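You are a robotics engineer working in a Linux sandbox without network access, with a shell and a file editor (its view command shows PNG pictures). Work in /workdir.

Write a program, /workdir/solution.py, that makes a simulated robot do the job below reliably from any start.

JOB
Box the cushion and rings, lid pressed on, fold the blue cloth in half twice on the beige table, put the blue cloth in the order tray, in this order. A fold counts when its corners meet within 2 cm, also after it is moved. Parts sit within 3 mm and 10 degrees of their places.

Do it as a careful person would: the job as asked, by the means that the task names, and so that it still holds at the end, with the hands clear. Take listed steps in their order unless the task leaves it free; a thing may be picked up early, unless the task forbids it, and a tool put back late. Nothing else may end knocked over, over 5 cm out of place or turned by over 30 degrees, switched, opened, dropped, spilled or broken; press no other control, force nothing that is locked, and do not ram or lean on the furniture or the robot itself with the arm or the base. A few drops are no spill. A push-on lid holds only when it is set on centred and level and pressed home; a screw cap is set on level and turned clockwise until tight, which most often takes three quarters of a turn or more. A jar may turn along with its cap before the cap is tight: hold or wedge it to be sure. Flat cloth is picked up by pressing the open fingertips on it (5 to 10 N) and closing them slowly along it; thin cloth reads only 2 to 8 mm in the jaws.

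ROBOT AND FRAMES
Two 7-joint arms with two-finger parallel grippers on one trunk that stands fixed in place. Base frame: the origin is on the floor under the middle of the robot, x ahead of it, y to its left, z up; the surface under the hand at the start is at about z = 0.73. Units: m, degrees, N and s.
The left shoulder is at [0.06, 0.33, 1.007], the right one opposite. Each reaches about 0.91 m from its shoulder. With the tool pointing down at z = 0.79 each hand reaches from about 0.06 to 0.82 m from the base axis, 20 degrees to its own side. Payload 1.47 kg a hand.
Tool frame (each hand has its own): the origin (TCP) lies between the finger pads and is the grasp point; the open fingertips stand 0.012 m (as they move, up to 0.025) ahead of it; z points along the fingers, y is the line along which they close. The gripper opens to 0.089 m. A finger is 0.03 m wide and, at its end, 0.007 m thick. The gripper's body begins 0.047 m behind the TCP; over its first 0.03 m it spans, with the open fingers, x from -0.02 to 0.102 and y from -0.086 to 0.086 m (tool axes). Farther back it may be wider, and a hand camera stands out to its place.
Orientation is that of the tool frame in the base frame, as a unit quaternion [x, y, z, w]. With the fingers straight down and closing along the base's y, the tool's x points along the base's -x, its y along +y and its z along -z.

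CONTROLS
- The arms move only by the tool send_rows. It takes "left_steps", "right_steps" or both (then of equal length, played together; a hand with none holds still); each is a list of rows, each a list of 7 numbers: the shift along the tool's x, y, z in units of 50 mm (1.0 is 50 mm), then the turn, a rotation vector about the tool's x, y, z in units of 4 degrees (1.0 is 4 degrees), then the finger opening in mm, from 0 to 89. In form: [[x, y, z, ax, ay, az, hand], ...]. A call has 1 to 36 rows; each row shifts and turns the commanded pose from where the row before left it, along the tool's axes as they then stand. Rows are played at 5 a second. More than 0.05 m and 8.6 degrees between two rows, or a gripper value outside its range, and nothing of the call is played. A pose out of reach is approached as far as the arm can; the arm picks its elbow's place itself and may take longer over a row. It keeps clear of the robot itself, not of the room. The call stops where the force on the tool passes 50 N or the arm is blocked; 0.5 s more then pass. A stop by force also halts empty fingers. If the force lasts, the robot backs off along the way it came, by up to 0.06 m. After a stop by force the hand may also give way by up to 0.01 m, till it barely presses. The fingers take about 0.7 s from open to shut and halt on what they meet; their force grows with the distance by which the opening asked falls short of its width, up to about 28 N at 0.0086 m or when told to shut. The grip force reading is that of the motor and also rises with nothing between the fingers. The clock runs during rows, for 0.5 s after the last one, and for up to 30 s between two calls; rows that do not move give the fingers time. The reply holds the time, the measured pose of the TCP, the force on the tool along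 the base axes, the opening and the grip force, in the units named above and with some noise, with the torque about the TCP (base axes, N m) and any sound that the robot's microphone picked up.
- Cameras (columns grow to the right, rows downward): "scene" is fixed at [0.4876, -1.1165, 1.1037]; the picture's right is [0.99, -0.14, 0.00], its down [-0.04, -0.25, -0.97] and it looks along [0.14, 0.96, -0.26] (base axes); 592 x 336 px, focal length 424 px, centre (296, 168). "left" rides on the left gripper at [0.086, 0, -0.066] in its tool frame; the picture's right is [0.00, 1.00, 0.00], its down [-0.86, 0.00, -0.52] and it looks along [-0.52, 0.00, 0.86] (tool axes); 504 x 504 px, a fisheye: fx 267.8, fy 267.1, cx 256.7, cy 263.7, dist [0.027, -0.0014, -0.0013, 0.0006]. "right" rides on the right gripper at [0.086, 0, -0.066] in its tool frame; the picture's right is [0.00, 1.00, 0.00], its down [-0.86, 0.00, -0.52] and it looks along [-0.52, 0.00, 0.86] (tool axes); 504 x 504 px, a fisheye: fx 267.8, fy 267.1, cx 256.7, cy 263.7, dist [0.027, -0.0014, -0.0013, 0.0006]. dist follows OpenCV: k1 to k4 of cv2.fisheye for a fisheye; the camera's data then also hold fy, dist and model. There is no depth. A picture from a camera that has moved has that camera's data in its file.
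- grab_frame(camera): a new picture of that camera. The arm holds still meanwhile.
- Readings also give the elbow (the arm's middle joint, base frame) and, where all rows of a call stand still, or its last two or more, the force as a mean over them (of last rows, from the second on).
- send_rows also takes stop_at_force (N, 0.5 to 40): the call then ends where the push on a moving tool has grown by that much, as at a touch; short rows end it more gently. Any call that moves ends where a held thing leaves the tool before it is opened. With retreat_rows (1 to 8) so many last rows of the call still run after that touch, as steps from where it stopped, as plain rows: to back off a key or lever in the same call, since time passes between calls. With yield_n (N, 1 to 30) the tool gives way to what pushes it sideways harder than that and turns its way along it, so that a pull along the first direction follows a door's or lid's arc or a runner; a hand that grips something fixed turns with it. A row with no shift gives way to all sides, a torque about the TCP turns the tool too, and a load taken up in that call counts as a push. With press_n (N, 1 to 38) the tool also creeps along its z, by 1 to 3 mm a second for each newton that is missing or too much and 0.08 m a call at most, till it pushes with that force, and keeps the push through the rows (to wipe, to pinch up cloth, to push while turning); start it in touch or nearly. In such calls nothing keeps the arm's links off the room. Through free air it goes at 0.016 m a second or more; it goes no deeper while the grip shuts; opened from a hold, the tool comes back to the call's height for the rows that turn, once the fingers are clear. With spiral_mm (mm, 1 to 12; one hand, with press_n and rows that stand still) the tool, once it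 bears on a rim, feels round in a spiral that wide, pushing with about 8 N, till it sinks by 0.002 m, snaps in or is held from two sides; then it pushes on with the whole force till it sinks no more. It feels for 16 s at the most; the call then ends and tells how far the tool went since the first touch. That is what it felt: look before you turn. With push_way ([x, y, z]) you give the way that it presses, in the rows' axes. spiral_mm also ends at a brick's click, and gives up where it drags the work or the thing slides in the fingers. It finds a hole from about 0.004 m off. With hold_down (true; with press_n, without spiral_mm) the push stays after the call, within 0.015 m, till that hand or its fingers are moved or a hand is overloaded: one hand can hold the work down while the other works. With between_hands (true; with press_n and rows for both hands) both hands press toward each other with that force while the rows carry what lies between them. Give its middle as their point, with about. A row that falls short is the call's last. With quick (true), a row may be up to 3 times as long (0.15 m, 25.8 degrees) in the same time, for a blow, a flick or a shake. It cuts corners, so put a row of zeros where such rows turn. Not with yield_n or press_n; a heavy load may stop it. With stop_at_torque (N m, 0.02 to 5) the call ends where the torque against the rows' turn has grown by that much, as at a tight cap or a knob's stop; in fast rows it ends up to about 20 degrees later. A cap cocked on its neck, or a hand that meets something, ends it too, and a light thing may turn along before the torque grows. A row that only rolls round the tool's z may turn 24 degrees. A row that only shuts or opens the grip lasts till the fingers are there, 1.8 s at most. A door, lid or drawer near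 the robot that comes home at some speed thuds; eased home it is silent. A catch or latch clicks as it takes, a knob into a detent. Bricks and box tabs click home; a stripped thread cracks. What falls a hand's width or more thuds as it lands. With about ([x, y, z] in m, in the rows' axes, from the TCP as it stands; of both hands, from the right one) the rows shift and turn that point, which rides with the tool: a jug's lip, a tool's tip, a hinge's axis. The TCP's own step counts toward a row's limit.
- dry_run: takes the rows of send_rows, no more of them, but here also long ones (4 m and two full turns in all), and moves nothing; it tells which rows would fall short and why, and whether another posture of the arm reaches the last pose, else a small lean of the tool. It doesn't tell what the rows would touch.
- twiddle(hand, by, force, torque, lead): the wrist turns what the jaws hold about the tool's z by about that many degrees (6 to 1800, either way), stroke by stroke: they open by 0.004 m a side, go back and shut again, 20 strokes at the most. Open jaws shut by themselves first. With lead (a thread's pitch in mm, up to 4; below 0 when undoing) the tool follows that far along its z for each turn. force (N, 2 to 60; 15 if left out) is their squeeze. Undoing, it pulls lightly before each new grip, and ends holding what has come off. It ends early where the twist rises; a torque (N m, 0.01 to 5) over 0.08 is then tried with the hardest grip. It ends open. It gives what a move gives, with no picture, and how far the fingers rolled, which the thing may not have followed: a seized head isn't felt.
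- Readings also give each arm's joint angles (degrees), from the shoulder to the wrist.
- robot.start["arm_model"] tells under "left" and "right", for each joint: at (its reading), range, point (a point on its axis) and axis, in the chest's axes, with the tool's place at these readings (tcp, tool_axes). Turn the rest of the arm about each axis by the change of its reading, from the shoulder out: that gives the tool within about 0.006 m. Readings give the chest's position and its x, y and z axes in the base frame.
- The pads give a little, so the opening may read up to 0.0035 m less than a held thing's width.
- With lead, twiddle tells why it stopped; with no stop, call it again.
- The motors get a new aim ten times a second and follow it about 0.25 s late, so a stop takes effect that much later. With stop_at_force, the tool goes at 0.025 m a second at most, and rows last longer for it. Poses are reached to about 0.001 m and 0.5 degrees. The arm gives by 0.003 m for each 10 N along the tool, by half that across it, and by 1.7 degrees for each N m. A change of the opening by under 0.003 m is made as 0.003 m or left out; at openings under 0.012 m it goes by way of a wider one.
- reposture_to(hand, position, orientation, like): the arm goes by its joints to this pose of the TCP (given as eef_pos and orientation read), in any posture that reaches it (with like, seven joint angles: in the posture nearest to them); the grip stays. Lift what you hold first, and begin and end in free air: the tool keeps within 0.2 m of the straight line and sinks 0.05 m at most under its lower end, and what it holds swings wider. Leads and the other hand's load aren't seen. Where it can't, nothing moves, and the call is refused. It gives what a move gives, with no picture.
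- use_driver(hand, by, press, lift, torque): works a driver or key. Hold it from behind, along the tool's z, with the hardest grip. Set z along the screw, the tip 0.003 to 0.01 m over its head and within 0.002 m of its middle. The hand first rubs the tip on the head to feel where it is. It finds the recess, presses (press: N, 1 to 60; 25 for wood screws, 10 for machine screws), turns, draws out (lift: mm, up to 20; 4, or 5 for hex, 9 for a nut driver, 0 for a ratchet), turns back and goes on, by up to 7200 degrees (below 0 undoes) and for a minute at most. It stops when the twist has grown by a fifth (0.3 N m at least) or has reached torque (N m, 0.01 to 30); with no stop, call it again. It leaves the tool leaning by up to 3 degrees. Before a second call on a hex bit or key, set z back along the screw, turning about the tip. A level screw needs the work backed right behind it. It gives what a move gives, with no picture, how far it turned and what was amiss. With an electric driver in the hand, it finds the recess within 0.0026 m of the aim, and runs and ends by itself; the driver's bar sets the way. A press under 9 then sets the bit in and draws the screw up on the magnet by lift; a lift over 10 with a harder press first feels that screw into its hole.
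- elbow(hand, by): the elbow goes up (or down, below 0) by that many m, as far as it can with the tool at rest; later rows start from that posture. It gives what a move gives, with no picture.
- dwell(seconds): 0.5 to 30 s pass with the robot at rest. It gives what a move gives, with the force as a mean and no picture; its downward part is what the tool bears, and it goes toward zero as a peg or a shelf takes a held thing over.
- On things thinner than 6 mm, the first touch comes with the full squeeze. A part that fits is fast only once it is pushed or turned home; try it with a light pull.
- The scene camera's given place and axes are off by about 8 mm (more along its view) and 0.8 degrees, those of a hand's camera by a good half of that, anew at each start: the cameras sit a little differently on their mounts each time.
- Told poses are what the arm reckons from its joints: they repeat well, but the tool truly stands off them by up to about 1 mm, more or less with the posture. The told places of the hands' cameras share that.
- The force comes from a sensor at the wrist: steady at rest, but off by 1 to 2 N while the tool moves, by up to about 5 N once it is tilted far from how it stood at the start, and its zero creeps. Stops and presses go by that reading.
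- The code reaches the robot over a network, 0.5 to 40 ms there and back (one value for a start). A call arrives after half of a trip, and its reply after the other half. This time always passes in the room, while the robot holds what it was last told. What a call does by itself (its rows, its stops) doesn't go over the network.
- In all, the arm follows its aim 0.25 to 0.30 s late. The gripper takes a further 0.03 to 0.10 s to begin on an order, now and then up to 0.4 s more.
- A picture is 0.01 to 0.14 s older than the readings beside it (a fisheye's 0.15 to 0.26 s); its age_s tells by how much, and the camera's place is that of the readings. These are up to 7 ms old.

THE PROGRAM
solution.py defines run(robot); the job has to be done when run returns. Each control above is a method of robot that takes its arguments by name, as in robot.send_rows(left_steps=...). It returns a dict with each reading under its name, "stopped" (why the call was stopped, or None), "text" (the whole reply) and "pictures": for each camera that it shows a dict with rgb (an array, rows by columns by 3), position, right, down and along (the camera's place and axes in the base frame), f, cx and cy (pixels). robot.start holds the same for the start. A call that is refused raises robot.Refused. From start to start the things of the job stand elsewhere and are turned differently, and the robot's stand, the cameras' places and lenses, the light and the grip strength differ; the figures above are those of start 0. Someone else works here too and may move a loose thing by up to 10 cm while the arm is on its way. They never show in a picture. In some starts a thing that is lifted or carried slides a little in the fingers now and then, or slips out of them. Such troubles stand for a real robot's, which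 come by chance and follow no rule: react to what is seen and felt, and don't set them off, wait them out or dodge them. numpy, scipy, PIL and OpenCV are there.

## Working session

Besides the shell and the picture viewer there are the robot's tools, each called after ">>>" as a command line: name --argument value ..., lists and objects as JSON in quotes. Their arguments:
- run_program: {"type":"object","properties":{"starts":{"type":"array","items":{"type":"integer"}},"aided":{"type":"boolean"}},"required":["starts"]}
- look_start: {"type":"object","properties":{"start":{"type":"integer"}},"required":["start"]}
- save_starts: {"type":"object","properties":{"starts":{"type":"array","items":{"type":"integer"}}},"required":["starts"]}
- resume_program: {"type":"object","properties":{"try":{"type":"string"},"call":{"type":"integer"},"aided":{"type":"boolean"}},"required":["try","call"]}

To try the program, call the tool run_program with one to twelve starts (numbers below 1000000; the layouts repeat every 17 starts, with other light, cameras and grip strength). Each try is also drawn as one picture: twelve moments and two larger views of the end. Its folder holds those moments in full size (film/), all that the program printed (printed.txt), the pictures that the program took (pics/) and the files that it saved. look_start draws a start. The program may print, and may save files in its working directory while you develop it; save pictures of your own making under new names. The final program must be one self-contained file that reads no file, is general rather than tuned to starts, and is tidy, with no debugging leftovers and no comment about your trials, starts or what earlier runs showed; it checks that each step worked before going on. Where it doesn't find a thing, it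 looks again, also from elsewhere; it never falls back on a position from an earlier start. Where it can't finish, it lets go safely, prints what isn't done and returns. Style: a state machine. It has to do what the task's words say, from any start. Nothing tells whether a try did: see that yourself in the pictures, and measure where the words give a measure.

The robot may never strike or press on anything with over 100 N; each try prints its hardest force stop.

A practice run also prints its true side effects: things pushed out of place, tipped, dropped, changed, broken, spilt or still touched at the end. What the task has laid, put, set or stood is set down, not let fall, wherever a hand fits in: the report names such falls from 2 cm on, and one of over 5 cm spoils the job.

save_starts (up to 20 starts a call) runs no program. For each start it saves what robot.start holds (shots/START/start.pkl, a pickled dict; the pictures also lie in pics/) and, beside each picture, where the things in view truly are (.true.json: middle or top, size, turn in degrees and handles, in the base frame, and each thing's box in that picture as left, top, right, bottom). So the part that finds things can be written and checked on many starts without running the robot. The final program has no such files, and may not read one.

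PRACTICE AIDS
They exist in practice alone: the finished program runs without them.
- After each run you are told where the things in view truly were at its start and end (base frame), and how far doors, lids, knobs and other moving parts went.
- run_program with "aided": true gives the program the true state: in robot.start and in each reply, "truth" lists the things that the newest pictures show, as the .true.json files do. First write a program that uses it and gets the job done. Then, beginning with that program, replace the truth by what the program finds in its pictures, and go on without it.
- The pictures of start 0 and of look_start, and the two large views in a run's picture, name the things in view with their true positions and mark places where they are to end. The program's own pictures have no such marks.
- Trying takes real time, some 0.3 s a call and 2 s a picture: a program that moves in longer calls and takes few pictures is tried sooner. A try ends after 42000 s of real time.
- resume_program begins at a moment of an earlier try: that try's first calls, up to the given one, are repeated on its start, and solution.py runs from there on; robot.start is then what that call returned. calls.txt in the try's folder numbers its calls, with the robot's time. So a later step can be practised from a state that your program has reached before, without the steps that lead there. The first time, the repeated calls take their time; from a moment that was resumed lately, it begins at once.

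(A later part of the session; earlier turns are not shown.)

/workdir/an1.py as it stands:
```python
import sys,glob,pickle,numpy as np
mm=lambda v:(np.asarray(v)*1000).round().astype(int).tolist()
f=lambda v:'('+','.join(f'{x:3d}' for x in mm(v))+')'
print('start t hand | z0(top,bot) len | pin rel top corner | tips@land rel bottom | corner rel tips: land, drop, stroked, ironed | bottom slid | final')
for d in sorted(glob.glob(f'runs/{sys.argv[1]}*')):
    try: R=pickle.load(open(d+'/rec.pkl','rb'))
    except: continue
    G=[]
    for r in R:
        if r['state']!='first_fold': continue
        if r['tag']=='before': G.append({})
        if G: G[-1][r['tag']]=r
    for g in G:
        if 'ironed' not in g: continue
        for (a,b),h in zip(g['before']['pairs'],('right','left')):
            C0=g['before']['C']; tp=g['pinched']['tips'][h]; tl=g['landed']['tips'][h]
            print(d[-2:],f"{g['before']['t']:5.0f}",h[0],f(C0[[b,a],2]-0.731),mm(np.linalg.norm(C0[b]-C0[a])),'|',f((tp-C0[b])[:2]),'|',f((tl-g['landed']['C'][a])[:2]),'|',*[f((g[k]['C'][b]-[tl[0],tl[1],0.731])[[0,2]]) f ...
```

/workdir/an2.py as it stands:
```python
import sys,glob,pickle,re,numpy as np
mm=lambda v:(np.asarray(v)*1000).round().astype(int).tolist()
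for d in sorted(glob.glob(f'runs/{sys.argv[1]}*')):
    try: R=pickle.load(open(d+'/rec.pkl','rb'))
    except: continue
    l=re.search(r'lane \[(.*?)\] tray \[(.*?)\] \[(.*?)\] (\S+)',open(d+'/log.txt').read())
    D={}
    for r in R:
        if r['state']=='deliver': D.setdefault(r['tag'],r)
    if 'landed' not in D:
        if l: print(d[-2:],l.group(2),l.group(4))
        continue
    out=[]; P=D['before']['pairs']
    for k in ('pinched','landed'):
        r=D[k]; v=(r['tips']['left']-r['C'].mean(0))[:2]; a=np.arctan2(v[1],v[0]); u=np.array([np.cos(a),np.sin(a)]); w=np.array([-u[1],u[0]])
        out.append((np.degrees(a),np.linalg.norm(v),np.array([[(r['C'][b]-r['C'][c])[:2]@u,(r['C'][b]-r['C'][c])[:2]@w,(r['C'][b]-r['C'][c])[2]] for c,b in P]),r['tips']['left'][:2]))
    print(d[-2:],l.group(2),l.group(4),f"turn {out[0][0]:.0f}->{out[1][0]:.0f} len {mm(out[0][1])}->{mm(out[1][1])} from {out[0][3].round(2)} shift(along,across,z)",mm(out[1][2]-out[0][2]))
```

>>> run_program --starts '[46,47,48,49,50,51,52,53,54,55,56,57]' --aided true

```text
start 46: the program ran to its end; ended at 954 s after 561 calls; force stops 0; side effects: none; picture: runs/080_start46/film.png
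truly, at the start (base frame, m): ring box middle [0.282, -0.201, 0.744], turned 179.0 degrees; ring cushion middle [0.475, -0.249, 0.75], turned -68.0 degrees; copper ring middle [0.342, -0.323, 0.75], turned -178.0 degrees; copper ring middle [0.523, -0.325, 0.741], turned 141.0 degrees; copper ring middle [0.348, -0.51, 0.741], turned -36.0 degrees; ring box lid middle [0.534, -0.466, 0.745], turned 21.0 degrees; blue cloth middle [0.409, 0.02, 0.748], its own corners [[0.445, -0.073, 0.731], [0.412, 0.028, 0.731], [0.361, 0.14, 0.731], [0.505, 0.013, 0.731]], 27% lying open; beige table top [0.596, 0.002, 0.73], turned 90.0 degrees; order tray top [0.418, 0.262, 0.734], turned -116.0 degrees; grey work board middle [0.362, -0.336, 0.737], turned -93.0 degrees; order tray middle [0.418, 0.262, 0.744], turned -116.0 degrees
truly, at the end (base frame, m): ring box middle [0.648, -0.342, 0.738], turned -178.0 degrees; ring box lid middle [0.648, -0.342, 0.762], turned 1.0 degrees; blue cloth middle [0.422, 0.282, 0.745], its own corners [[0.466, 0.181, 0.735], [0.469, 0.185, 0.735], [0.451, 0.188, 0.749], [0.452, 0.183, 0.748]], 23% lying open; beige table top [0.596, 0.002, 0.73], turned 90.0 degrees; order tray top [0.42, 0.272, 0.734], turned -117.0 degrees; grey work board middle [0.362, -0.336, 0.737], turned -93.0 degrees; order tray middle [0.42, 0.272, 0.744], turned -117.0 degrees

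start 47: the program ran to its end; ended at 914 s after 496 calls; force stops 0; side effects: none; picture: runs/080_start47/film.png
truly, at the start (base frame, m): ring box middle [0.554, -0.224, 0.738], turned 30.0 degrees; ring cushion middle [0.348, 0.099, 0.742], turned -22.0 degrees; copper ring middle [0.335, -0.171, 0.75], turned -167.0 degrees; copper ring middle [0.355, -0.265, 0.75], turned 149.0 degrees; copper ring middle [0.434, -0.266, 0.75], turned -52.0 degrees; ring box lid middle [0.266, -0.253, 0.753], turned -94.0 degrees; blue cloth middle [0.4, 0.226, 0.745], its own corners [[0.44, 0.129, 0.731], [0.41, 0.233, 0.731], [0.346, 0.345, 0.731], [0.478, 0.196, 0.731]], 29% lying open; beige table top [0.596, 0.202, 0.73], turned 90.0 degrees; order tray top [0.414, 0.532, 0.734], turned -112.0 degrees; grey work board middle [0.356, -0.163, 0.737], turned -89.0 degrees; order tray middle [0.414, 0.532, 0.744], turned -112.0 degrees
truly, at the end (base frame, m): ring box middle [0.71, -0.219, 0.738], turned 0.0 degrees; ring box lid middle [0.71, -0.219, 0.762], turned 180.0 degrees; blue cloth middle [0.509, 0.161, 0.733], its own corners [[0.67, 0.307, 0.735], [0.383, 0.306, 0.731], [0.357, 0.015, 0.746], [0.653, 0.009, 0.732]], 93% lying open; beige table top [0.596, 0.202, 0.73], turned 90.0 degrees; order tray top [0.414, 0.532, 0.734], turned -112.0 degrees; grey work board middle [0.358, -0.17, 0.737], turned -90.0 degrees; order tray middle [0.414, 0.532, 0.744], turned -112.0 degrees

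start 48: the program ran to its end; ended at 531 s after 393 calls; force stops 1, the hardest at 50 N; side effects: none; picture: runs/080_start48/film.png
truly, at the start (base frame, m): ring box middle [0.43, 0.023, 0.738], turned -92.0 degrees; ring cushion middle [0.624, -0.26, 0.742], turned -126.0 degrees; copper ring middle [0.419, -0.231, 0.75], turned 83.0 degrees; copper ring middle [0.426, -0.147, 0.75], turned -30.0 degrees; copper ring middle [0.278, -0.159, 0.741], turned 119.0 degrees; ring box lid middle [0.501, -0.113, 0.754], turned 41.0 degrees; blue cloth middle [0.441, 0.179, 0.747], its own corners [[0.476, 0.059, 0.737], [0.443, 0.174, 0.731], [0.326, 0.285, 0.731], [0.511, 0.194, 0.731]], 31% lying open; beige table top [0.646, 0.152, 0.73], turned 90.0 degrees; order tray top [0.432, 0.451, 0.734], turned -100.0 degrees; grey work board middle [0.416, -0.198, 0.737], turned -90.0 degrees; order tray middle [0.432, 0.451, 0.744], turned -100.0 degrees
truly, at the end (base frame, m): ring box middle [0.618, -0.135, 0.738], turned 175.0 degrees; ring cushion middle [0.618, -0.135, 0.746], turned 174.0 degrees; copper ring middle [0.556, -0.16, 0.734], turned -7.0 degrees; copper ring middle [0.592, -0.132, 0.758], turned -4.0 degrees; copper ring middle [0.617, -0.135, 0.758], turned -5.0 degrees; ring box lid middle [0.501, -0.113, 0.754], turned 41.0 degrees; blue cloth middle [0.441, 0.179, 0.747], its own corners [[0.472, 0.05, 0.737], [0.443, 0.174, 0.731], [0.326, 0.285, 0.731], [0.511, 0.194, 0.731]], 31% lying open; beige table top [0.646, 0.152, 0.73], turned 90.0 degrees; order tray top [0.432, 0.451, 0.734], turned -100.0 degrees; order tray middle [0.432, 0.451, 0.744], turned -100.0 degrees; grey work board middle [0.416, -0.198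, 0.737], turned -90.0 degrees

start 49: the program ran to its end; ended at 559 s after 339 calls; force stops 0; side effects: none; picture: runs/080_start49/film.png
truly, at the start (base frame, m): ring box middle [0.54, -0.356, 0.738], turned -178.0 degrees; ring cushion middle [0.288, -0.325, 0.746], turned -102.0 degrees; copper ring middle [0.413, -0.207, 0.75], turned 57.0 degrees; copper ring middle [0.578, -0.075, 0.741], turned 122.0 degrees; copper ring middle [0.365, -0.051, 0.741], turned -95.0 degrees; ring box lid middle [0.528, -0.251, 0.753], turned 39.0 degrees; blue cloth middle [0.393, 0.121, 0.748], its own corners [[0.435, 0.026, 0.731], [0.397, 0.132, 0.731], [0.299, 0.236, 0.731], [0.427, 0.113, 0.731]], 25% lying open; beige table top [0.646, 0.152, 0.73], turned 90.0 degrees; order tray top [0.435, 0.5, 0.734], turned -90.0 degrees; grey work board middle [0.416, -0.198, 0.737], turned -90.0 degrees; order tray middle [0.435, 0.5, 0.744], turned -90.0 degrees
truly, at the end (base frame, m): ring box middle [0.665, -0.271, 0.738], turned 179.0 degrees; ring box lid middle [0.665, -0.271, 0.762], turned -1.0 degrees; blue cloth middle [0.425, 0.503, 0.743], its own corners [[0.511, 0.434, 0.739], [0.492, 0.43, 0.738], [0.484, 0.427, 0.744], [0.503, 0.418, 0.742]], 24% lying open; beige table top [0.646, 0.152, 0.73], turned 90.0 degrees; order tray top [0.435, 0.5, 0.734], turned -90.0 degrees; grey work board middle [0.416, -0.198, 0.737], turned -90.0 degrees; order tray middle [0.435, 0.5, 0.744], turned -90.0 degrees

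start 50: the program ran to its end; ended at 876 s after 492 calls; force stops 0; side effects: none; picture: runs/080_start50/film.png
truly, at the start (base frame, m): ring box middle [0.319, -0.092, 0.747], turned -8.0 degrees; ring cushion middle [0.502, -0.052, 0.75], turned 45.0 degrees; copper ring middle [0.368, -0.207, 0.75], turned -85.0 degrees; copper ring middle [0.329, -0.26, 0.75], turned 154.0 degrees; copper ring middle [0.324, -0.336, 0.741], turned -121.0 degrees; ring box lid middle [0.624, -0.234, 0.745], turned 150.0 degrees; blue cloth middle [0.414, 0.175, 0.746], its own corners [[0.485, 0.106, 0.731], [0.417, 0.185, 0.731], [0.295, 0.23, 0.731], [0.475, 0.167, 0.731]], 25% lying open; beige table top [0.646, 0.152, 0.73], turned 90.0 degrees; order tray top [0.443, 0.501, 0.734], turned -86.0 degrees; grey work board middle [0.406, -0.177, 0.737], turned -85.0 degrees; order tray middle [0.443, 0.501, 0.744], turned -86.0 degrees
truly, at the end (base frame, m): ring box middle [0.618, -0.099, 0.738], turned 2.0 degrees; ring box lid middle [0.618, -0.099, 0.762], turned -178.0 degrees; blue cloth middle [0.587, 0.159, 0.734], its own corners [[0.517, 0.023, 0.731], [0.536, -0.003, 0.739], [0.493, 0.292, 0.732], [0.527, 0.314, 0.746]], 50% lying open; beige table top [0.646, 0.152, 0.73], turned 90.0 degrees; order tray top [0.443, 0.501, 0.734], turned -86.0 degrees; grey work board middle [0.403, -0.183, 0.737], turned -85.0 degrees; order tray middle [0.443, 0.501, 0.744], turned -86.0 degrees

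start 51: the program ran to its end; ended at 532 s after 350 calls; force stops 0; side effects: none; picture: runs/080_start51/film.png
truly, at the start (base frame, m): ring box middle [0.346, -0.172, 0.746], turned 132.0 degrees; ring cushion middle [0.556, -0.238, 0.742], turned -166.0 degrees; copper ring middle [0.394, -0.297, 0.75], turned -97.0 degrees; copper ring middle [0.593, -0.387, 0.741], turned 5.0 degrees; copper ring middle [0.251, -0.288, 0.741], turned -143.0 degrees; ring box lid middle [0.422, -0.386, 0.754], turned 14.0 degrees; blue cloth middle [0.414, 0.066, 0.751], its own corners [[0.482, 0.007, 0.731], [0.414, 0.086, 0.731], [0.319, 0.152, 0.731], [0.475, 0.034, 0.736]], 18% lying open; beige table top [0.596, 0.052, 0.73], turned 90.0 degrees; order tray top [0.431, 0.35, 0.734], turned -103.0 degrees; grey work board middle [0.366, -0.298, 0.737], turned -90.0 degrees; order tray middle [0.431, 0.35, 0.744], turned -103.0 degrees
truly, at the end (base frame, m): ring box middle [0.611, -0.307, 0.738], turned -178.0 degrees; ring box lid middle [0.611, -0.307, 0.762], turned 2.0 degrees; blue cloth middle [0.419, 0.349, 0.743], its own corners [[0.472, 0.252, 0.746], [0.465, 0.246, 0.746], [0.452, 0.259, 0.749], [0.469, 0.268, 0.744]], 24% lying open; beige table top [0.596, 0.052, 0.73], turned 90.0 degrees; order tray top [0.431, 0.35, 0.734], turned -103.0 degrees; order tray middle [0.431, 0.35, 0.744], turned -103.0 degrees; grey work board middle [0.366, -0.298, 0.737], turned -90.0 degrees

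start 52: the program ran to its end; ended at 889 s after 498 calls; force stops 0; side effects: none; picture: runs/080_start52/film.png
truly, at the start (base frame, m): ring box middle [0.389, -0.129, 0.746], turned -106.0 degrees; ring cushion middle [0.358, -0.028, 0.742], turned -17.0 degrees; copper ring middle [0.392, -0.258, 0.75], turned -29.0 degrees; copper ring middle [0.292, -0.219, 0.75], turned -93.0 degrees; copper ring middle [0.496, -0.242, 0.741], turned 1.0 degrees; ring box lid middle [0.288, -0.15, 0.754], turned -17.0 degrees; blue cloth middle [0.454, 0.051, 0.746], its own corners [[0.51, -0.028, 0.731], [0.457, 0.06, 0.731], [0.365, 0.16, 0.731], [0.518, 0.037, 0.731]], 28% lying open; beige table top [0.596, 0.102, 0.73], turned 90.0 degrees; order tray top [0.419, 0.434, 0.734], turned -73.0 degrees; grey work board middle [0.361, -0.256, 0.737], turned -87.0 degrees; order tray middle [0.419, 0.434, 0.744], turned -73.0 degrees
truly, at the end (base frame, m): ring box middle [0.574, -0.3, 0.738], turned -178.0 degrees; ring box lid middle [0.574, -0.3, 0.762], turned 2.0 degrees; blue cloth middle [0.434, 0.153, 0.745], its own corners [[0.427, 0.082, 0.731], [0.339, 0.202, 0.738], [0.346, 0.24, 0.74], [0.534, 0.116, 0.732]], 27% lying open; beige table top [0.596, 0.102, 0.73], turned 90.0 degrees; order tray top [0.419, 0.434, 0.734], turned -73.0 degrees; order tray middle [0.419, 0.434, 0.744], turned -73.0 degrees; grey work board middle [0.358, -0.261, 0.737], turned -86.0 degrees

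start 53: the program ran to its end; ended at 301 s after 217 calls; force stops 0; side effects: none; picture: runs/080_start53/film.png
truly, at the start (base frame, m): ring box middle [0.422, -0.081, 0.747], turned 107.0 degrees; ring cushion middle [0.402, -0.2, 0.751], turned -42.0 degrees; copper ring middle [0.492, -0.165, 0.75], turned -36.0 degrees; copper ring middle [0.514, -0.086, 0.75], turned -63.0 degrees; copper ring middle [0.607, 0.03, 0.741], turned 71.0 degrees; ring box lid middle [0.624, -0.123, 0.751], turned 79.0 degrees; blue cloth middle [0.522, 0.2, 0.747], its own corners [[0.576, 0.117, 0.733], [0.513, 0.197, 0.731], [0.444, 0.309, 0.731], [0.566, 0.224, 0.731]], 24% lying open; beige table top [0.696, 0.202, 0.73], turned 90.0 degrees; order tray top [0.48, 0.528, 0.734], turned -116.0 degrees; grey work board middle [0.498, -0.155, 0.737], turned -86.0 degrees; order tray middle [0.48, 0.528, 0.744], turned -116.0 degrees
truly, at the end (base frame, m): ring box middle [0.715, -0.203, 0.738], turned 3.0 degrees; ring cushion middle [0.715, -0.203, 0.746], turned 2.0 degrees; copper ring middle [0.492, -0.165, 0.75], turned -36.0 degrees; copper ring middle [0.514, -0.086, 0.75], turned -63.0 degrees; copper ring middle [0.607, 0.03, 0.741], turned 71.0 degrees; ring box lid middle [0.624, -0.123, 0.751], turned 79.0 degrees; blue cloth middle [0.522, 0.2, 0.747], its own corners [[0.576, 0.117, 0.733], [0.513, 0.197, 0.731], [0.444, 0.309, 0.731], [0.566, 0.224, 0.731]], 24% lying open; beige table top [0.696, 0.202, 0.73], turned 90.0 degrees; order tray top [0.48, 0.528, 0.734], turned -116.0 degrees; grey work board middle [0.498, -0.155, 0.737], turned -86.0 degrees; order tray middle [0.48, 0.528, 0.744], turned -116.0 degrees

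start 54: the program ran to its end; ended at 1064 s after 595 calls; force stops 1, the hardest at 58 N; side effects: none; picture: runs/080_start54/film.png
truly, at the start (base frame, m): ring box middle [0.292, -0.216, 0.747], turned 126.0 degrees; ring cushion middle [0.439, -0.122, 0.751], turned -162.0 degrees; copper ring middle [0.392, -0.191, 0.75], turned 118.0 degrees; copper ring middle [0.266, -0.353, 0.741], turned -18.0 degrees; copper ring middle [0.324, -0.357, 0.741], turned 132.0 degrees; ring box lid middle [0.292, -0.05, 0.754], turned -125.0 degrees; blue cloth middle [0.431, 0.129, 0.746], its own corners [[0.494, 0.043, 0.731], [0.43, 0.132, 0.731], [0.338, 0.237, 0.731], [0.498, 0.132, 0.731]], 28% lying open; beige table top [0.596, 0.152, 0.73], turned 90.0 degrees; order tray top [0.382, 0.446, 0.734], turned -100.0 degrees; grey work board middle [0.377, -0.156, 0.737], turned -75.0 degrees; order tray middle [0.382, 0.446, 0.744], turned -100.0 degrees
truly, at the end (base frame, m): ring box middle [0.613, -0.189, 0.738], turned -179.0 degrees; ring box lid middle [0.613, -0.189, 0.762], turned -179.0 degrees; blue cloth middle [0.476, 0.121, 0.734], its own corners [[0.645, -0.016, 0.731], [0.539, 0.262, 0.731], [0.323, 0.273, 0.734], [0.345, -0.033, 0.731]], 83% lying open; beige table top [0.596, 0.152, 0.73], turned 90.0 degrees; order tray top [0.382, 0.446, 0.734], turned -100.0 degrees; order tray middle [0.382, 0.446, 0.744], turned -100.0 degrees; grey work board middle [0.376, -0.159, 0.737], turned -75.0 degrees

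start 55: the program ran to its end; ended at 688 s after 407 calls; force stops 0; side effects: none; picture: runs/080_start55/film.png
truly, at the start (base frame, m): ring box middle [0.303, -0.178, 0.744], turned -107.0 degrees; ring cushion middle [0.372, -0.375, 0.742], turned -14.0 degrees; copper ring middle [0.448, -0.226, 0.75], turned 115.0 degrees; copper ring middle [0.416, -0.264, 0.75], turned -111.0 degrees; copper ring middle [0.483, -0.142, 0.75], turned 137.0 degrees; ring box lid middle [0.623, -0.088, 0.745], turned -115.0 degrees; blue cloth middle [0.454, 0.107, 0.745], its own corners [[0.505, 0.022, 0.731], [0.441, 0.1, 0.731], [0.36, 0.228, 0.731], [0.521, 0.087, 0.731]], 26% lying open; beige table top [0.646, 0.152, 0.73], turned 90.0 degrees; order tray top [0.432, 0.491, 0.734], turned -107.0 degrees; grey work board middle [0.416, -0.198, 0.737], turned -90.0 degrees; order tray middle [0.432, 0.491, 0.744], turned -107.0 degrees
truly, at the end (base frame, m): ring box middle [0.623, -0.265, 0.738], turned -179.0 degrees; ring box lid middle [0.623, -0.265, 0.762], turned -179.0 degrees; blue cloth middle [0.43, 0.498, 0.743], its own corners [[0.474, 0.41, 0.742], [0.483, 0.426, 0.752], [0.501, 0.414, 0.74], [0.505, 0.413, 0.738]], 22% lying open; beige table top [0.646, 0.152, 0.73], turned 90.0 degrees; order tray top [0.432, 0.491, 0.734], turned -107.0 degrees; grey work board middle [0.42, -0.21, 0.737], turned -90.0 degrees; order tray middle [0.432, 0.491, 0.744], turned -107.0 degrees

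start 56: the program ran to its end; ended at 960 s after 527 calls; force stops 0; side effects: none; picture: runs/080_start56/film.png
truly, at the start (base frame, m): ring box middle [0.472, -0.085, 0.747], turned -116.0 degrees; ring cushion middle [0.619, -0.094, 0.749], turned -25.0 degrees; copper ring middle [0.498, -0.162, 0.75], turned 151.0 degrees; copper ring middle [0.407, -0.055, 0.75], turned 154.0 degrees; copper ring middle [0.343, -0.206, 0.741], turned -109.0 degrees; ring box lid middle [0.588, -0.328, 0.751], turned -54.0 degrees; blue cloth middle [0.486, 0.169, 0.746], its own corners [[0.537, 0.081, 0.731], [0.478, 0.174, 0.731], [0.423, 0.294, 0.731], [0.552, 0.193, 0.731]], 25% lying open; beige table top [0.696, 0.152, 0.73], turned 90.0 degrees; order tray top [0.535, 0.469, 0.734], turned -86.0 degrees; grey work board middle [0.492, -0.183, 0.737], turned -97.0 degrees; order tray middle [0.535, 0.469, 0.744], turned -86.0 degrees
truly, at the end (base frame, m): ring box middle [0.697, -0.235, 0.738], turned 179.0 degrees; ring box lid middle [0.697, -0.235, 0.762], turned -1.0 degrees; blue cloth middle [0.44, 0.114, 0.736], its own corners [[0.489, 0.294, 0.733], [0.539, -0.016, 0.742], [0.465, -0.058, 0.731], [0.505, 0.23, 0.738]], 48% lying open; beige table top [0.696, 0.152, 0.73], turned 90.0 degrees; order tray top [0.535, 0.469, 0.734], turned -86.0 degrees; grey work board middle [0.488, -0.188, 0.737], turned -95.0 degrees; order tray middle [0.535, 0.469, 0.744], turned -86.0 degrees

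start 57: the program ran to its end; ended at 1061 s after 606 calls; force stops 0; side effects: none; picture: runs/080_start57/film.png
truly, at the start (base frame, m): ring box middle [0.279, -0.35, 0.746], turned -136.0 degrees; ring cushion middle [0.51, -0.155, 0.747], turned 5.0 degrees; copper ring middle [0.422, -0.285, 0.75], turned 96.0 degrees; copper ring middle [0.625, -0.27, 0.741], turned 15.0 degrees; copper ring middle [0.642, -0.191, 0.741], turned 125.0 degrees; ring box lid middle [0.486, -0.357, 0.752], turned 169.0 degrees; blue cloth middle [0.421, 0.054, 0.745], its own corners [[0.494, -0.011, 0.731], [0.436, 0.083, 0.731], [0.286, 0.116, 0.739], [0.498, 0.039, 0.731]], 27% lying open; beige table top [0.646, 0.102, 0.73], turned 90.0 degrees; order tray top [0.442, 0.418, 0.734], turned -122.0 degrees; grey work board middle [0.379, -0.242, 0.737], turned -85.0 degrees
truly, at the end (base frame, m): ring box middle [0.644, -0.321, 0.738], turned 180.0 degrees; ring box lid middle [0.644, -0.321, 0.762], turned 180.0 degrees; blue cloth middle [0.405, 0.067, 0.736], its own corners [[0.497, -0.078, 0.74], [0.423, -0.044, 0.731], [0.42, 0.213, 0.731], [0.466, 0.212, 0.751]], 47% lying open; beige table top [0.646, 0.102, 0.73], turned 90.0 degrees; order tray top [0.442, 0.418, 0.734], turned -122.0 degrees; order tray middle [0.442, 0.418, 0.744], turned -122.0 degrees; grey work board middle [0.379, -0.242, 0.737], turned -85.0 degrees
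```

```bash
cd /workdir && python3 sum.py 080; python3 an2.py 080 | cut -c1-3,20-
```

```text
46 .34 D !the cloth is not between the finge! .35 D o .37 .58/19 D o .53 o .78/19 1.05/9 T 1.08/7 | F1 [-60,14,-12 -7,-6,12] .54/13 D o .50 o .51/21 o .67/23 .68/26 U 1.03/8 T 1.09/8 | F1 [-3,2,5 5,-7,1] .55/11 | F2 w8.1 [-7,2,4 -9,13,12 -5,14,13 XY 16 3D 20] .28/8 | DL w6.0 {-3,-4,0 -17,-2,13 -18,3,14 XY 18 3D 23} done 
47 .33 D o .38 o .63/26 .83/7 U 1.04/10 | F1 [-2,6,2 4,-4,7] .54/7 | F2 w2.7 [-1,5,3 29,-8,14 -5,47,9 XY 65 3D 65] .31/9 D o .35 o .75 o .49 .49 D o .42/28 o .53 !the cloth is not between the finge! o .53 .54 D o .38 o .91/13 !time cap! not done: the step 'size up' a 
48 the right hand cannot reach its place the right hand cannot reach its place the right hand cannot reach its place the right hand cannot reach its place  
49 .28 D o .45 o .64/19 1.06/7 T 1.08/4 | F1 [12,-4,-6 8,-2,1] .55/6 | F2 w5.5 [-5,4,-2 -12,27,9 -7,19,1 XY 30 3D 31] .30/10 | DL w6.0 {-8,-16,3 -27,-7,5 -19,-4,-1 XY 28 3D 28} done 
50 .28 D o .53 o .66/20 !the cloth is not between the finge! o .67/17 !the cloth is not between the finge! o .68/21 1.06/8 T 1.00/8 | F1 [-26,2,1 -8,-3,19] .59/6 | F2 w4.3 [-26,1,-2 -37,15,-2 -21,22,12 XY 40 3D 40] .32/10 D o .36 o .38/28 o .34 .35 D o .40 o .45 .82 D o .43 !time cap! not done: the step 'size up' a 
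51 .23/29 D o .32/21 o .57 1.03/8 T 1.07/4 | F1 [6,-1,5 17,4,11] .55/7 | F2 w5.9 [2,0,2 14,7,4 1,17,9 XY 17 3D 19] .29/7 | DL w5.9 {7,6,0 4,22,-2 -13,13,3 XY 22 3D 22} done 
52 .32 D o .40 o .61/28 .92 U 1.04/6 | F1 [3,-3,4 1,-3,11] .55/8 | F2 w2.3 [3,-4,2 -1,13,6 -8,40,10 XY 45 3D 46] .31/8 | DL w4.3 {-2,3,3 -20,-9,11 -43,-37,12 XY 57 3D 58} !the cloth does not lie folded in t! .22/14 D o .35 .50 D o .43 o .50 o .33 .24/19 D o .24 !a hand cannot reach its place! o .24 .27 D o !time cap! not done: the step 'open' and  
53 the views of the box disagree the cushion is not seated the cushion is not seated the cushion is not seated  
54 .31 D o .38 o .39 1.05/7 T 1.05/20 s 1.03/25 T 1.07/22 s 1.08/9 | F1 [-7,12,2 -7,-1,13] .55/14 | F2 w2.7 [-3,10,-1 -7,9,13 -4,41,13 XY 41 3D 43] .29/11 | DL w4.3 {-6,11,2 -8,11,17 -38,23,13 XY 44 3D 46} !the cloth does not lie folded in t! .27/14 D o .26 !stopped in row 2 (left hand): the ! o .27 D o .23 !a hand cannot reach its place! o .23 .28/23 D o .40 .91/21 s .97 T !stopped in row 3 (right hand): the! .95 ...
55 the cushion is no longer in its place .30 D o .44 o .57/17 o .57/16 .60/18 D o .54 o .70/27 1.00/15 T 1.08/10 | F1 [4,4,2 22,-11,-9] .55/7 | F2 w8.0 [1,3,3 6,21,16 -12,23,3 XY 26 3D 27] .29/5 | DL w6.8 {-4,1,2 -22,13,14 -31,-3,4 XY 31 3D 31} done 
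56 .27 D o .43 o .55/27 .86 U 1.05/9 T 1.07/5 | F1 [8,2,12 3,-1,2] .56/6 | F2 w2.0 [4,3,11 -4,31,8 -12,45,2 XY 47 3D 47] .32/7 | DL w6.8 {-6,4,7 -33,0,6 -52,-6,1 XY 52 3D 52} !the cloth does not lie folded in t! .25/23 D !the cloth is not between the finge! .10/11 D o .43/23 o .49/23 o .46/23 .50/24 D !the cloth is not between the finge! .50/26 D o .44 o .48 o !time cap! not done: the step 'open' and  
57 .31 D o .51 o .51/24 o .58/17 .59/16 D o .54 .80/9 U 1.03/6 | F1 [13,5,10 18,3,5] .55/6 | F2 w2.0 [13,5,10 25,295,3 14,307,-4 XY 307 3D 307] !the lower layer stayed behind! .54/7 | F2 w3.5 [13,6,10 23,303,10 6,306,-5 XY 306 3D 306] !the lower layer stayed behind! .55/6 | F2 w3.2 [13,5,10 27,303,14 2,302,-5 XY 304 3D 305] !the lower layer stayed behind! .56/11 | F2 w3.5 [13,7,10 25,312,11 -5,301,-5 XY 313 3D ...
46  turn 36->111 len 179->183 from [ 0.46 -0.1 ] shift(along,across,z) [[1, -4, -2], [2, -4, 6], [2, -4, 6]]
47 
49 turn 41->132 len 177->181 from [0.47 0.12] shift(along,across,z) [[-5, 12, 6], [4, -4, -1], [2, -3, 0]]
50 
51  turn 43->115 len 182->185 from [0.47 0.01] shift(along,across,z) [[0, -8, -1], [4, -12, -5], [4, -8, -2]]
52  turn 44->157 len 181->179 from [0.46 0.07] shift(along,across,z) [[3, 2, 2], [7, 0, 7], [2, 5, 4]]
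54  turn 51->123 len 180->182 from [0.46 0.13] shift(along,across,z) [[7, -10, 1], [12, -11, 4], [11, -12, -1]]
55  turn 43->123 len 178->181 from [0.47 0.12] shift(along,across,z) [[2, 0, 0], [6, -2, -2], [5, -2, 1]]
56 turn 44->133 len 186->189 from [0.51 0.12] shift(along,across,z) [[3, 0, -2], [5, -5, 1], [3, -4, 3]]
57 
```

```bash
cd /workdir; for s in 46 47 49 50 51 52 54 55 56 57; do echo "$s $(grep -A3 'second pinched' runs/080_start$s/log.txt | head -4 | cut -c8- | sed 's/second//; s/ slid / s/' | tr '\n' '|' | tr -s ' ')"; done; python3 an1.py 080 | cut -c1-175; for s in 46 47 49 51 52 55 56 57; do grep -B7 'second pinched' runs/080_start$s/log.txt | grep sight | head -2 | cut -c8- | tr '\n' '|'; echo; done
```

```text
46  pinched -3,2,5 37,281,16 45,287,7 s0,0|pinch l 8.1mm 12N| dropped -5,4,6 4,24,16 12,35,24 s-1,-1| ironed -6,0,4 -1,15,13 -1,13,15 s0,-3 XY 16 3D 20|
47  pinched -2,6,2 15,283,27 2,282,16 s0,0|pinch l 2.7mm 28N| dropped -1,6,3 27,3,15 -5,54,12 s-2,-2| ironed -1,6,3 28,-5,13 -6,48,11 s-4,-16 XY 63 3D 63|
49  pinched -12,4,6 16,296,6 21,286,34 s0,0|pinch l 5.5mm 4N| dropped -13,5,3 -11,43,30 -4,21,5 s-2,-8| ironed -13,5,2 -16,28,18 -6,19,5 s-1,-8 XY 32 3D 37|
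50  pinched -26,2,1 5,290,39 11,284,15 s0,0|pinch l 4.3mm 28N| dropped -26,1,-2 -34,15,-2 -19,28,16 s1,-3| ironed -25,0,-1 -36,14,-1 -20,23,14 s2,-3 XY 39 3D 39|
51  pinched 6,-1,5 19,279,7 12,282,10 s0,0|pinch l 5.9mm 13N| dropped 2,0,2 14,14,11 2,23,9 s-2,-2| ironed 2,0,2 14,10,7 1,19,8 s0,-3 XY 19 3D 21|
52  pinched 3,-2,4 7,279,38 9,289,18 s1,-1|pinch l 2.3mm 28N| dropped 3,-3,3 13,17,14 -3,41,21 s1,-2| ironed 3,-3,2 5,13,9 -5,41,18 s0,-2 XY 45 3D 47|
54  pinched -7,12,2 -12,285,43 -18,295,12 s0,0|pinch l 2.7mm 28N| dropped -6,11,2 -4,10,16 -7,45,19 s0,-1| ironed -5,11,2 -3,10,16 -3,44,17 s-4,4 XY 44 3D 47|
55  pinched 4,4,2 7,274,19 -6,287,5 s0,0|pinch l 8.0mm 16N| dropped 2,3,3 6,33,10 -6,34,19 s1,-1| ironed 2,4,3 10,26,13 -8,28,15 s1,-2 XY 29 3D 33|
56  pinched 8,2,12 31,286,19 35,291,3 s0,-2|pinch l 2.0mm 28N| dropped 6,2,12 0,31,12 -3,45,10 s0,-4| ironed 6,2,12 0,31,11 -3,45,9 s1,-6 XY 45 3D 46|
57  pinched 14,5,10 28,270,19 9,285,-4 s-1,0|pinch l 2.0mm 28N| dropped 14,5,10 24,274,7 10,299,-4 s-1,0| ironed 13,5,10 20,292,0 12,305,-4 s0,0 XY 305 3D 305|
start t hand | z0(top,bot) len | pin rel top corner | tips@land rel bottom | corner rel tips: land, drop, stroked, ironed | bottom slid | final
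46   480 r (  1, 23) 302 | (-29, 42) | ( 26, 34) | (  2, 29) (  2, 42) (-97, 10) (-93, 10) | ( -4, -1) | (-60, 14,-12)
46   480 l (  5,  5) 315 | (-34,-38) | ( 33,-39) | (  8, 16) ( -2, 27) (-39,  9) (-37, 12) | (  7,  5) | ( -7, -6, 12)
46   778 r ( 10,  9) 312 | (-28, 44) | ( 29, 36) | (-13, 19) (-27, 16) (-31, 14) (-31, 14) | (  2, -2) | ( -3,  2,  5)
46   778 l ( 17,  4) 302 | (-45,-29) | ( 31,-45) | (  2, 26) (-25,  4) (-24,  3) (-26,  3) | ( -7,  0) | (  5, -7,  1)
47   383 r ( 15,  0) 285 | (-21, 35) | ( 33, 43) | (-18, 31) (-34,  5) (-35,  2) (-35,  2) | (  2,-11) | ( -2,  6,  2)
47   383 l ( 12,  6) 301 | (-28,-30) | ( 32,-42) | (  8, 25) (-26, 12) (-26,  9) (-28,  9) | (  1,  2) | (  4, -4,  7)
49   375 r (  0,  9) 308 | (-28, 42) | ( 31, 35) | ( -4, 14) (-19,  2) (-25,  3) (-26,  3) | ( -2,  2) | ( 12, -4, -6)
49   375 l (  1, 12) 310 | (-36,-38) | ( 31,-44) | ( 18, 17) (-19, 15) (-16, 12) (-18, 12) | ( -4,  3) | (  8, -2,  1)
50   414 r (  0, 16) 258 | ( -9, 41) | ( 25, 36) | (  9, 15) (  6,  9) (-52, 11) (-60,  2) | ( -7, -1) | (-26,  2,  1)
50   414 l (  0, 11) 260 | (-13,-37) | ( 34,-37) | ( 13, 15) ( 10,  5) (-30, 12) (-42, 19) | (  0,  3) | ( -8, -3, 19)
51   358 r (  0, 13) 311 | (-31, 39) | ( 28, 36) | (  6, 17) (-16, 19) (-43, 10) (-37, 16) | (-12, -2) | (  6, -1,  5)
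51   358 l (  0,  0) 303 | (-30,-38) | ( 37,-36) | (  4, 15) (-19, 13) (-19, 11) (-19, 11) | (  0,  0) | ( 17,  4, 11)
52   375 r ( 10,  6) 297 | (-27, 46) | ( 30, 40) | (-11, 38) (-28,  7) (-27,  4) (-27,  4) | (  1, -4) | (  3, -3,  4)
52   375 l (  5,  6) 305 | (-31,-38) | ( 35,-40) | (  8, 21) (-26, 17) (-41,  3) (-39, 13) | ( -7, -1) | (  1, -3, 11)
54   511 r (  5,  3) 307 | (-39, 42) | ( 27, 50) | (  9, 34) (-26, 15) (-33,  0) (-38,  4) | ( -2, -2) | ( -7, 12,  2)
54   511 l (  2,  7) 312 | (-26,-49) | ( 32,-34) | (  6, 20) (-35, 20) (-38,  7) (-38, 14) | (  4, -1) | ( -7, -1, 13)
55   505 r ( 14, 10) 300 | (-25, 32) | ( 33, 39) | ( -3, 19) (-23,  7) (-31,  6) (-32,  6) | (  1, -2) | (  4,  4,  2)
55   505 l ( 13, 15) 289 | (-17,-24) | ( 34,-36) | ( -7, 19) (-10,  3) (-13,  2) (-13,  2) | ( -5,  0) | ( 22,-11, -9)
56   437 r (  0,  5) 313 | (-30, 40) | ( 38, 38) | (  5, 18) (-23, 18) (-47, 13) (-40, 17) | (-13, -2) | (  8,  2, 12)
56   437 l (  0, 12) 300 | (-31,-43) | ( 25,-42) | ( 10, 20) (-24, 14) (-23, 13) (-24, 13) | ( -1, -4) | (  3, -1,  2)
57   473 r (  0,  3) 300 | (-32, 36) | ( 34, 41) | (  8, 21) (-10, 19) (-23, 15) (-22, 15) | ( -9, -2) | ( 13,  5, 10)
57   473 l (  2,  1) 311 | (-30,-41) | ( 28,-43) | (-11, 15) (-10,  6) ( -9,  6) ( -9,  6) | (  5,  4) | ( 18,  3,  5)
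sight right 0,1 -5,8|sight right -1,0 2,-2|
sight right -1,1 -5,5|sight right -5,6 -3,0|
sight right 8,1 0,3|sight right -9,1 3,-3|
sight right 2,6 -15,2|sight right 4,-3 -2,-2|
sight right 0,1 -1,4|sight right 2,0 -1,3|
sight right -20,17 2,6|sight right 2,0 -2,-4|
sight right 4,2 1,3|sight right 5,-2 -3,-4|
sight right 2,1 -16,-2|sight right 0,-1 -13,-6|
```

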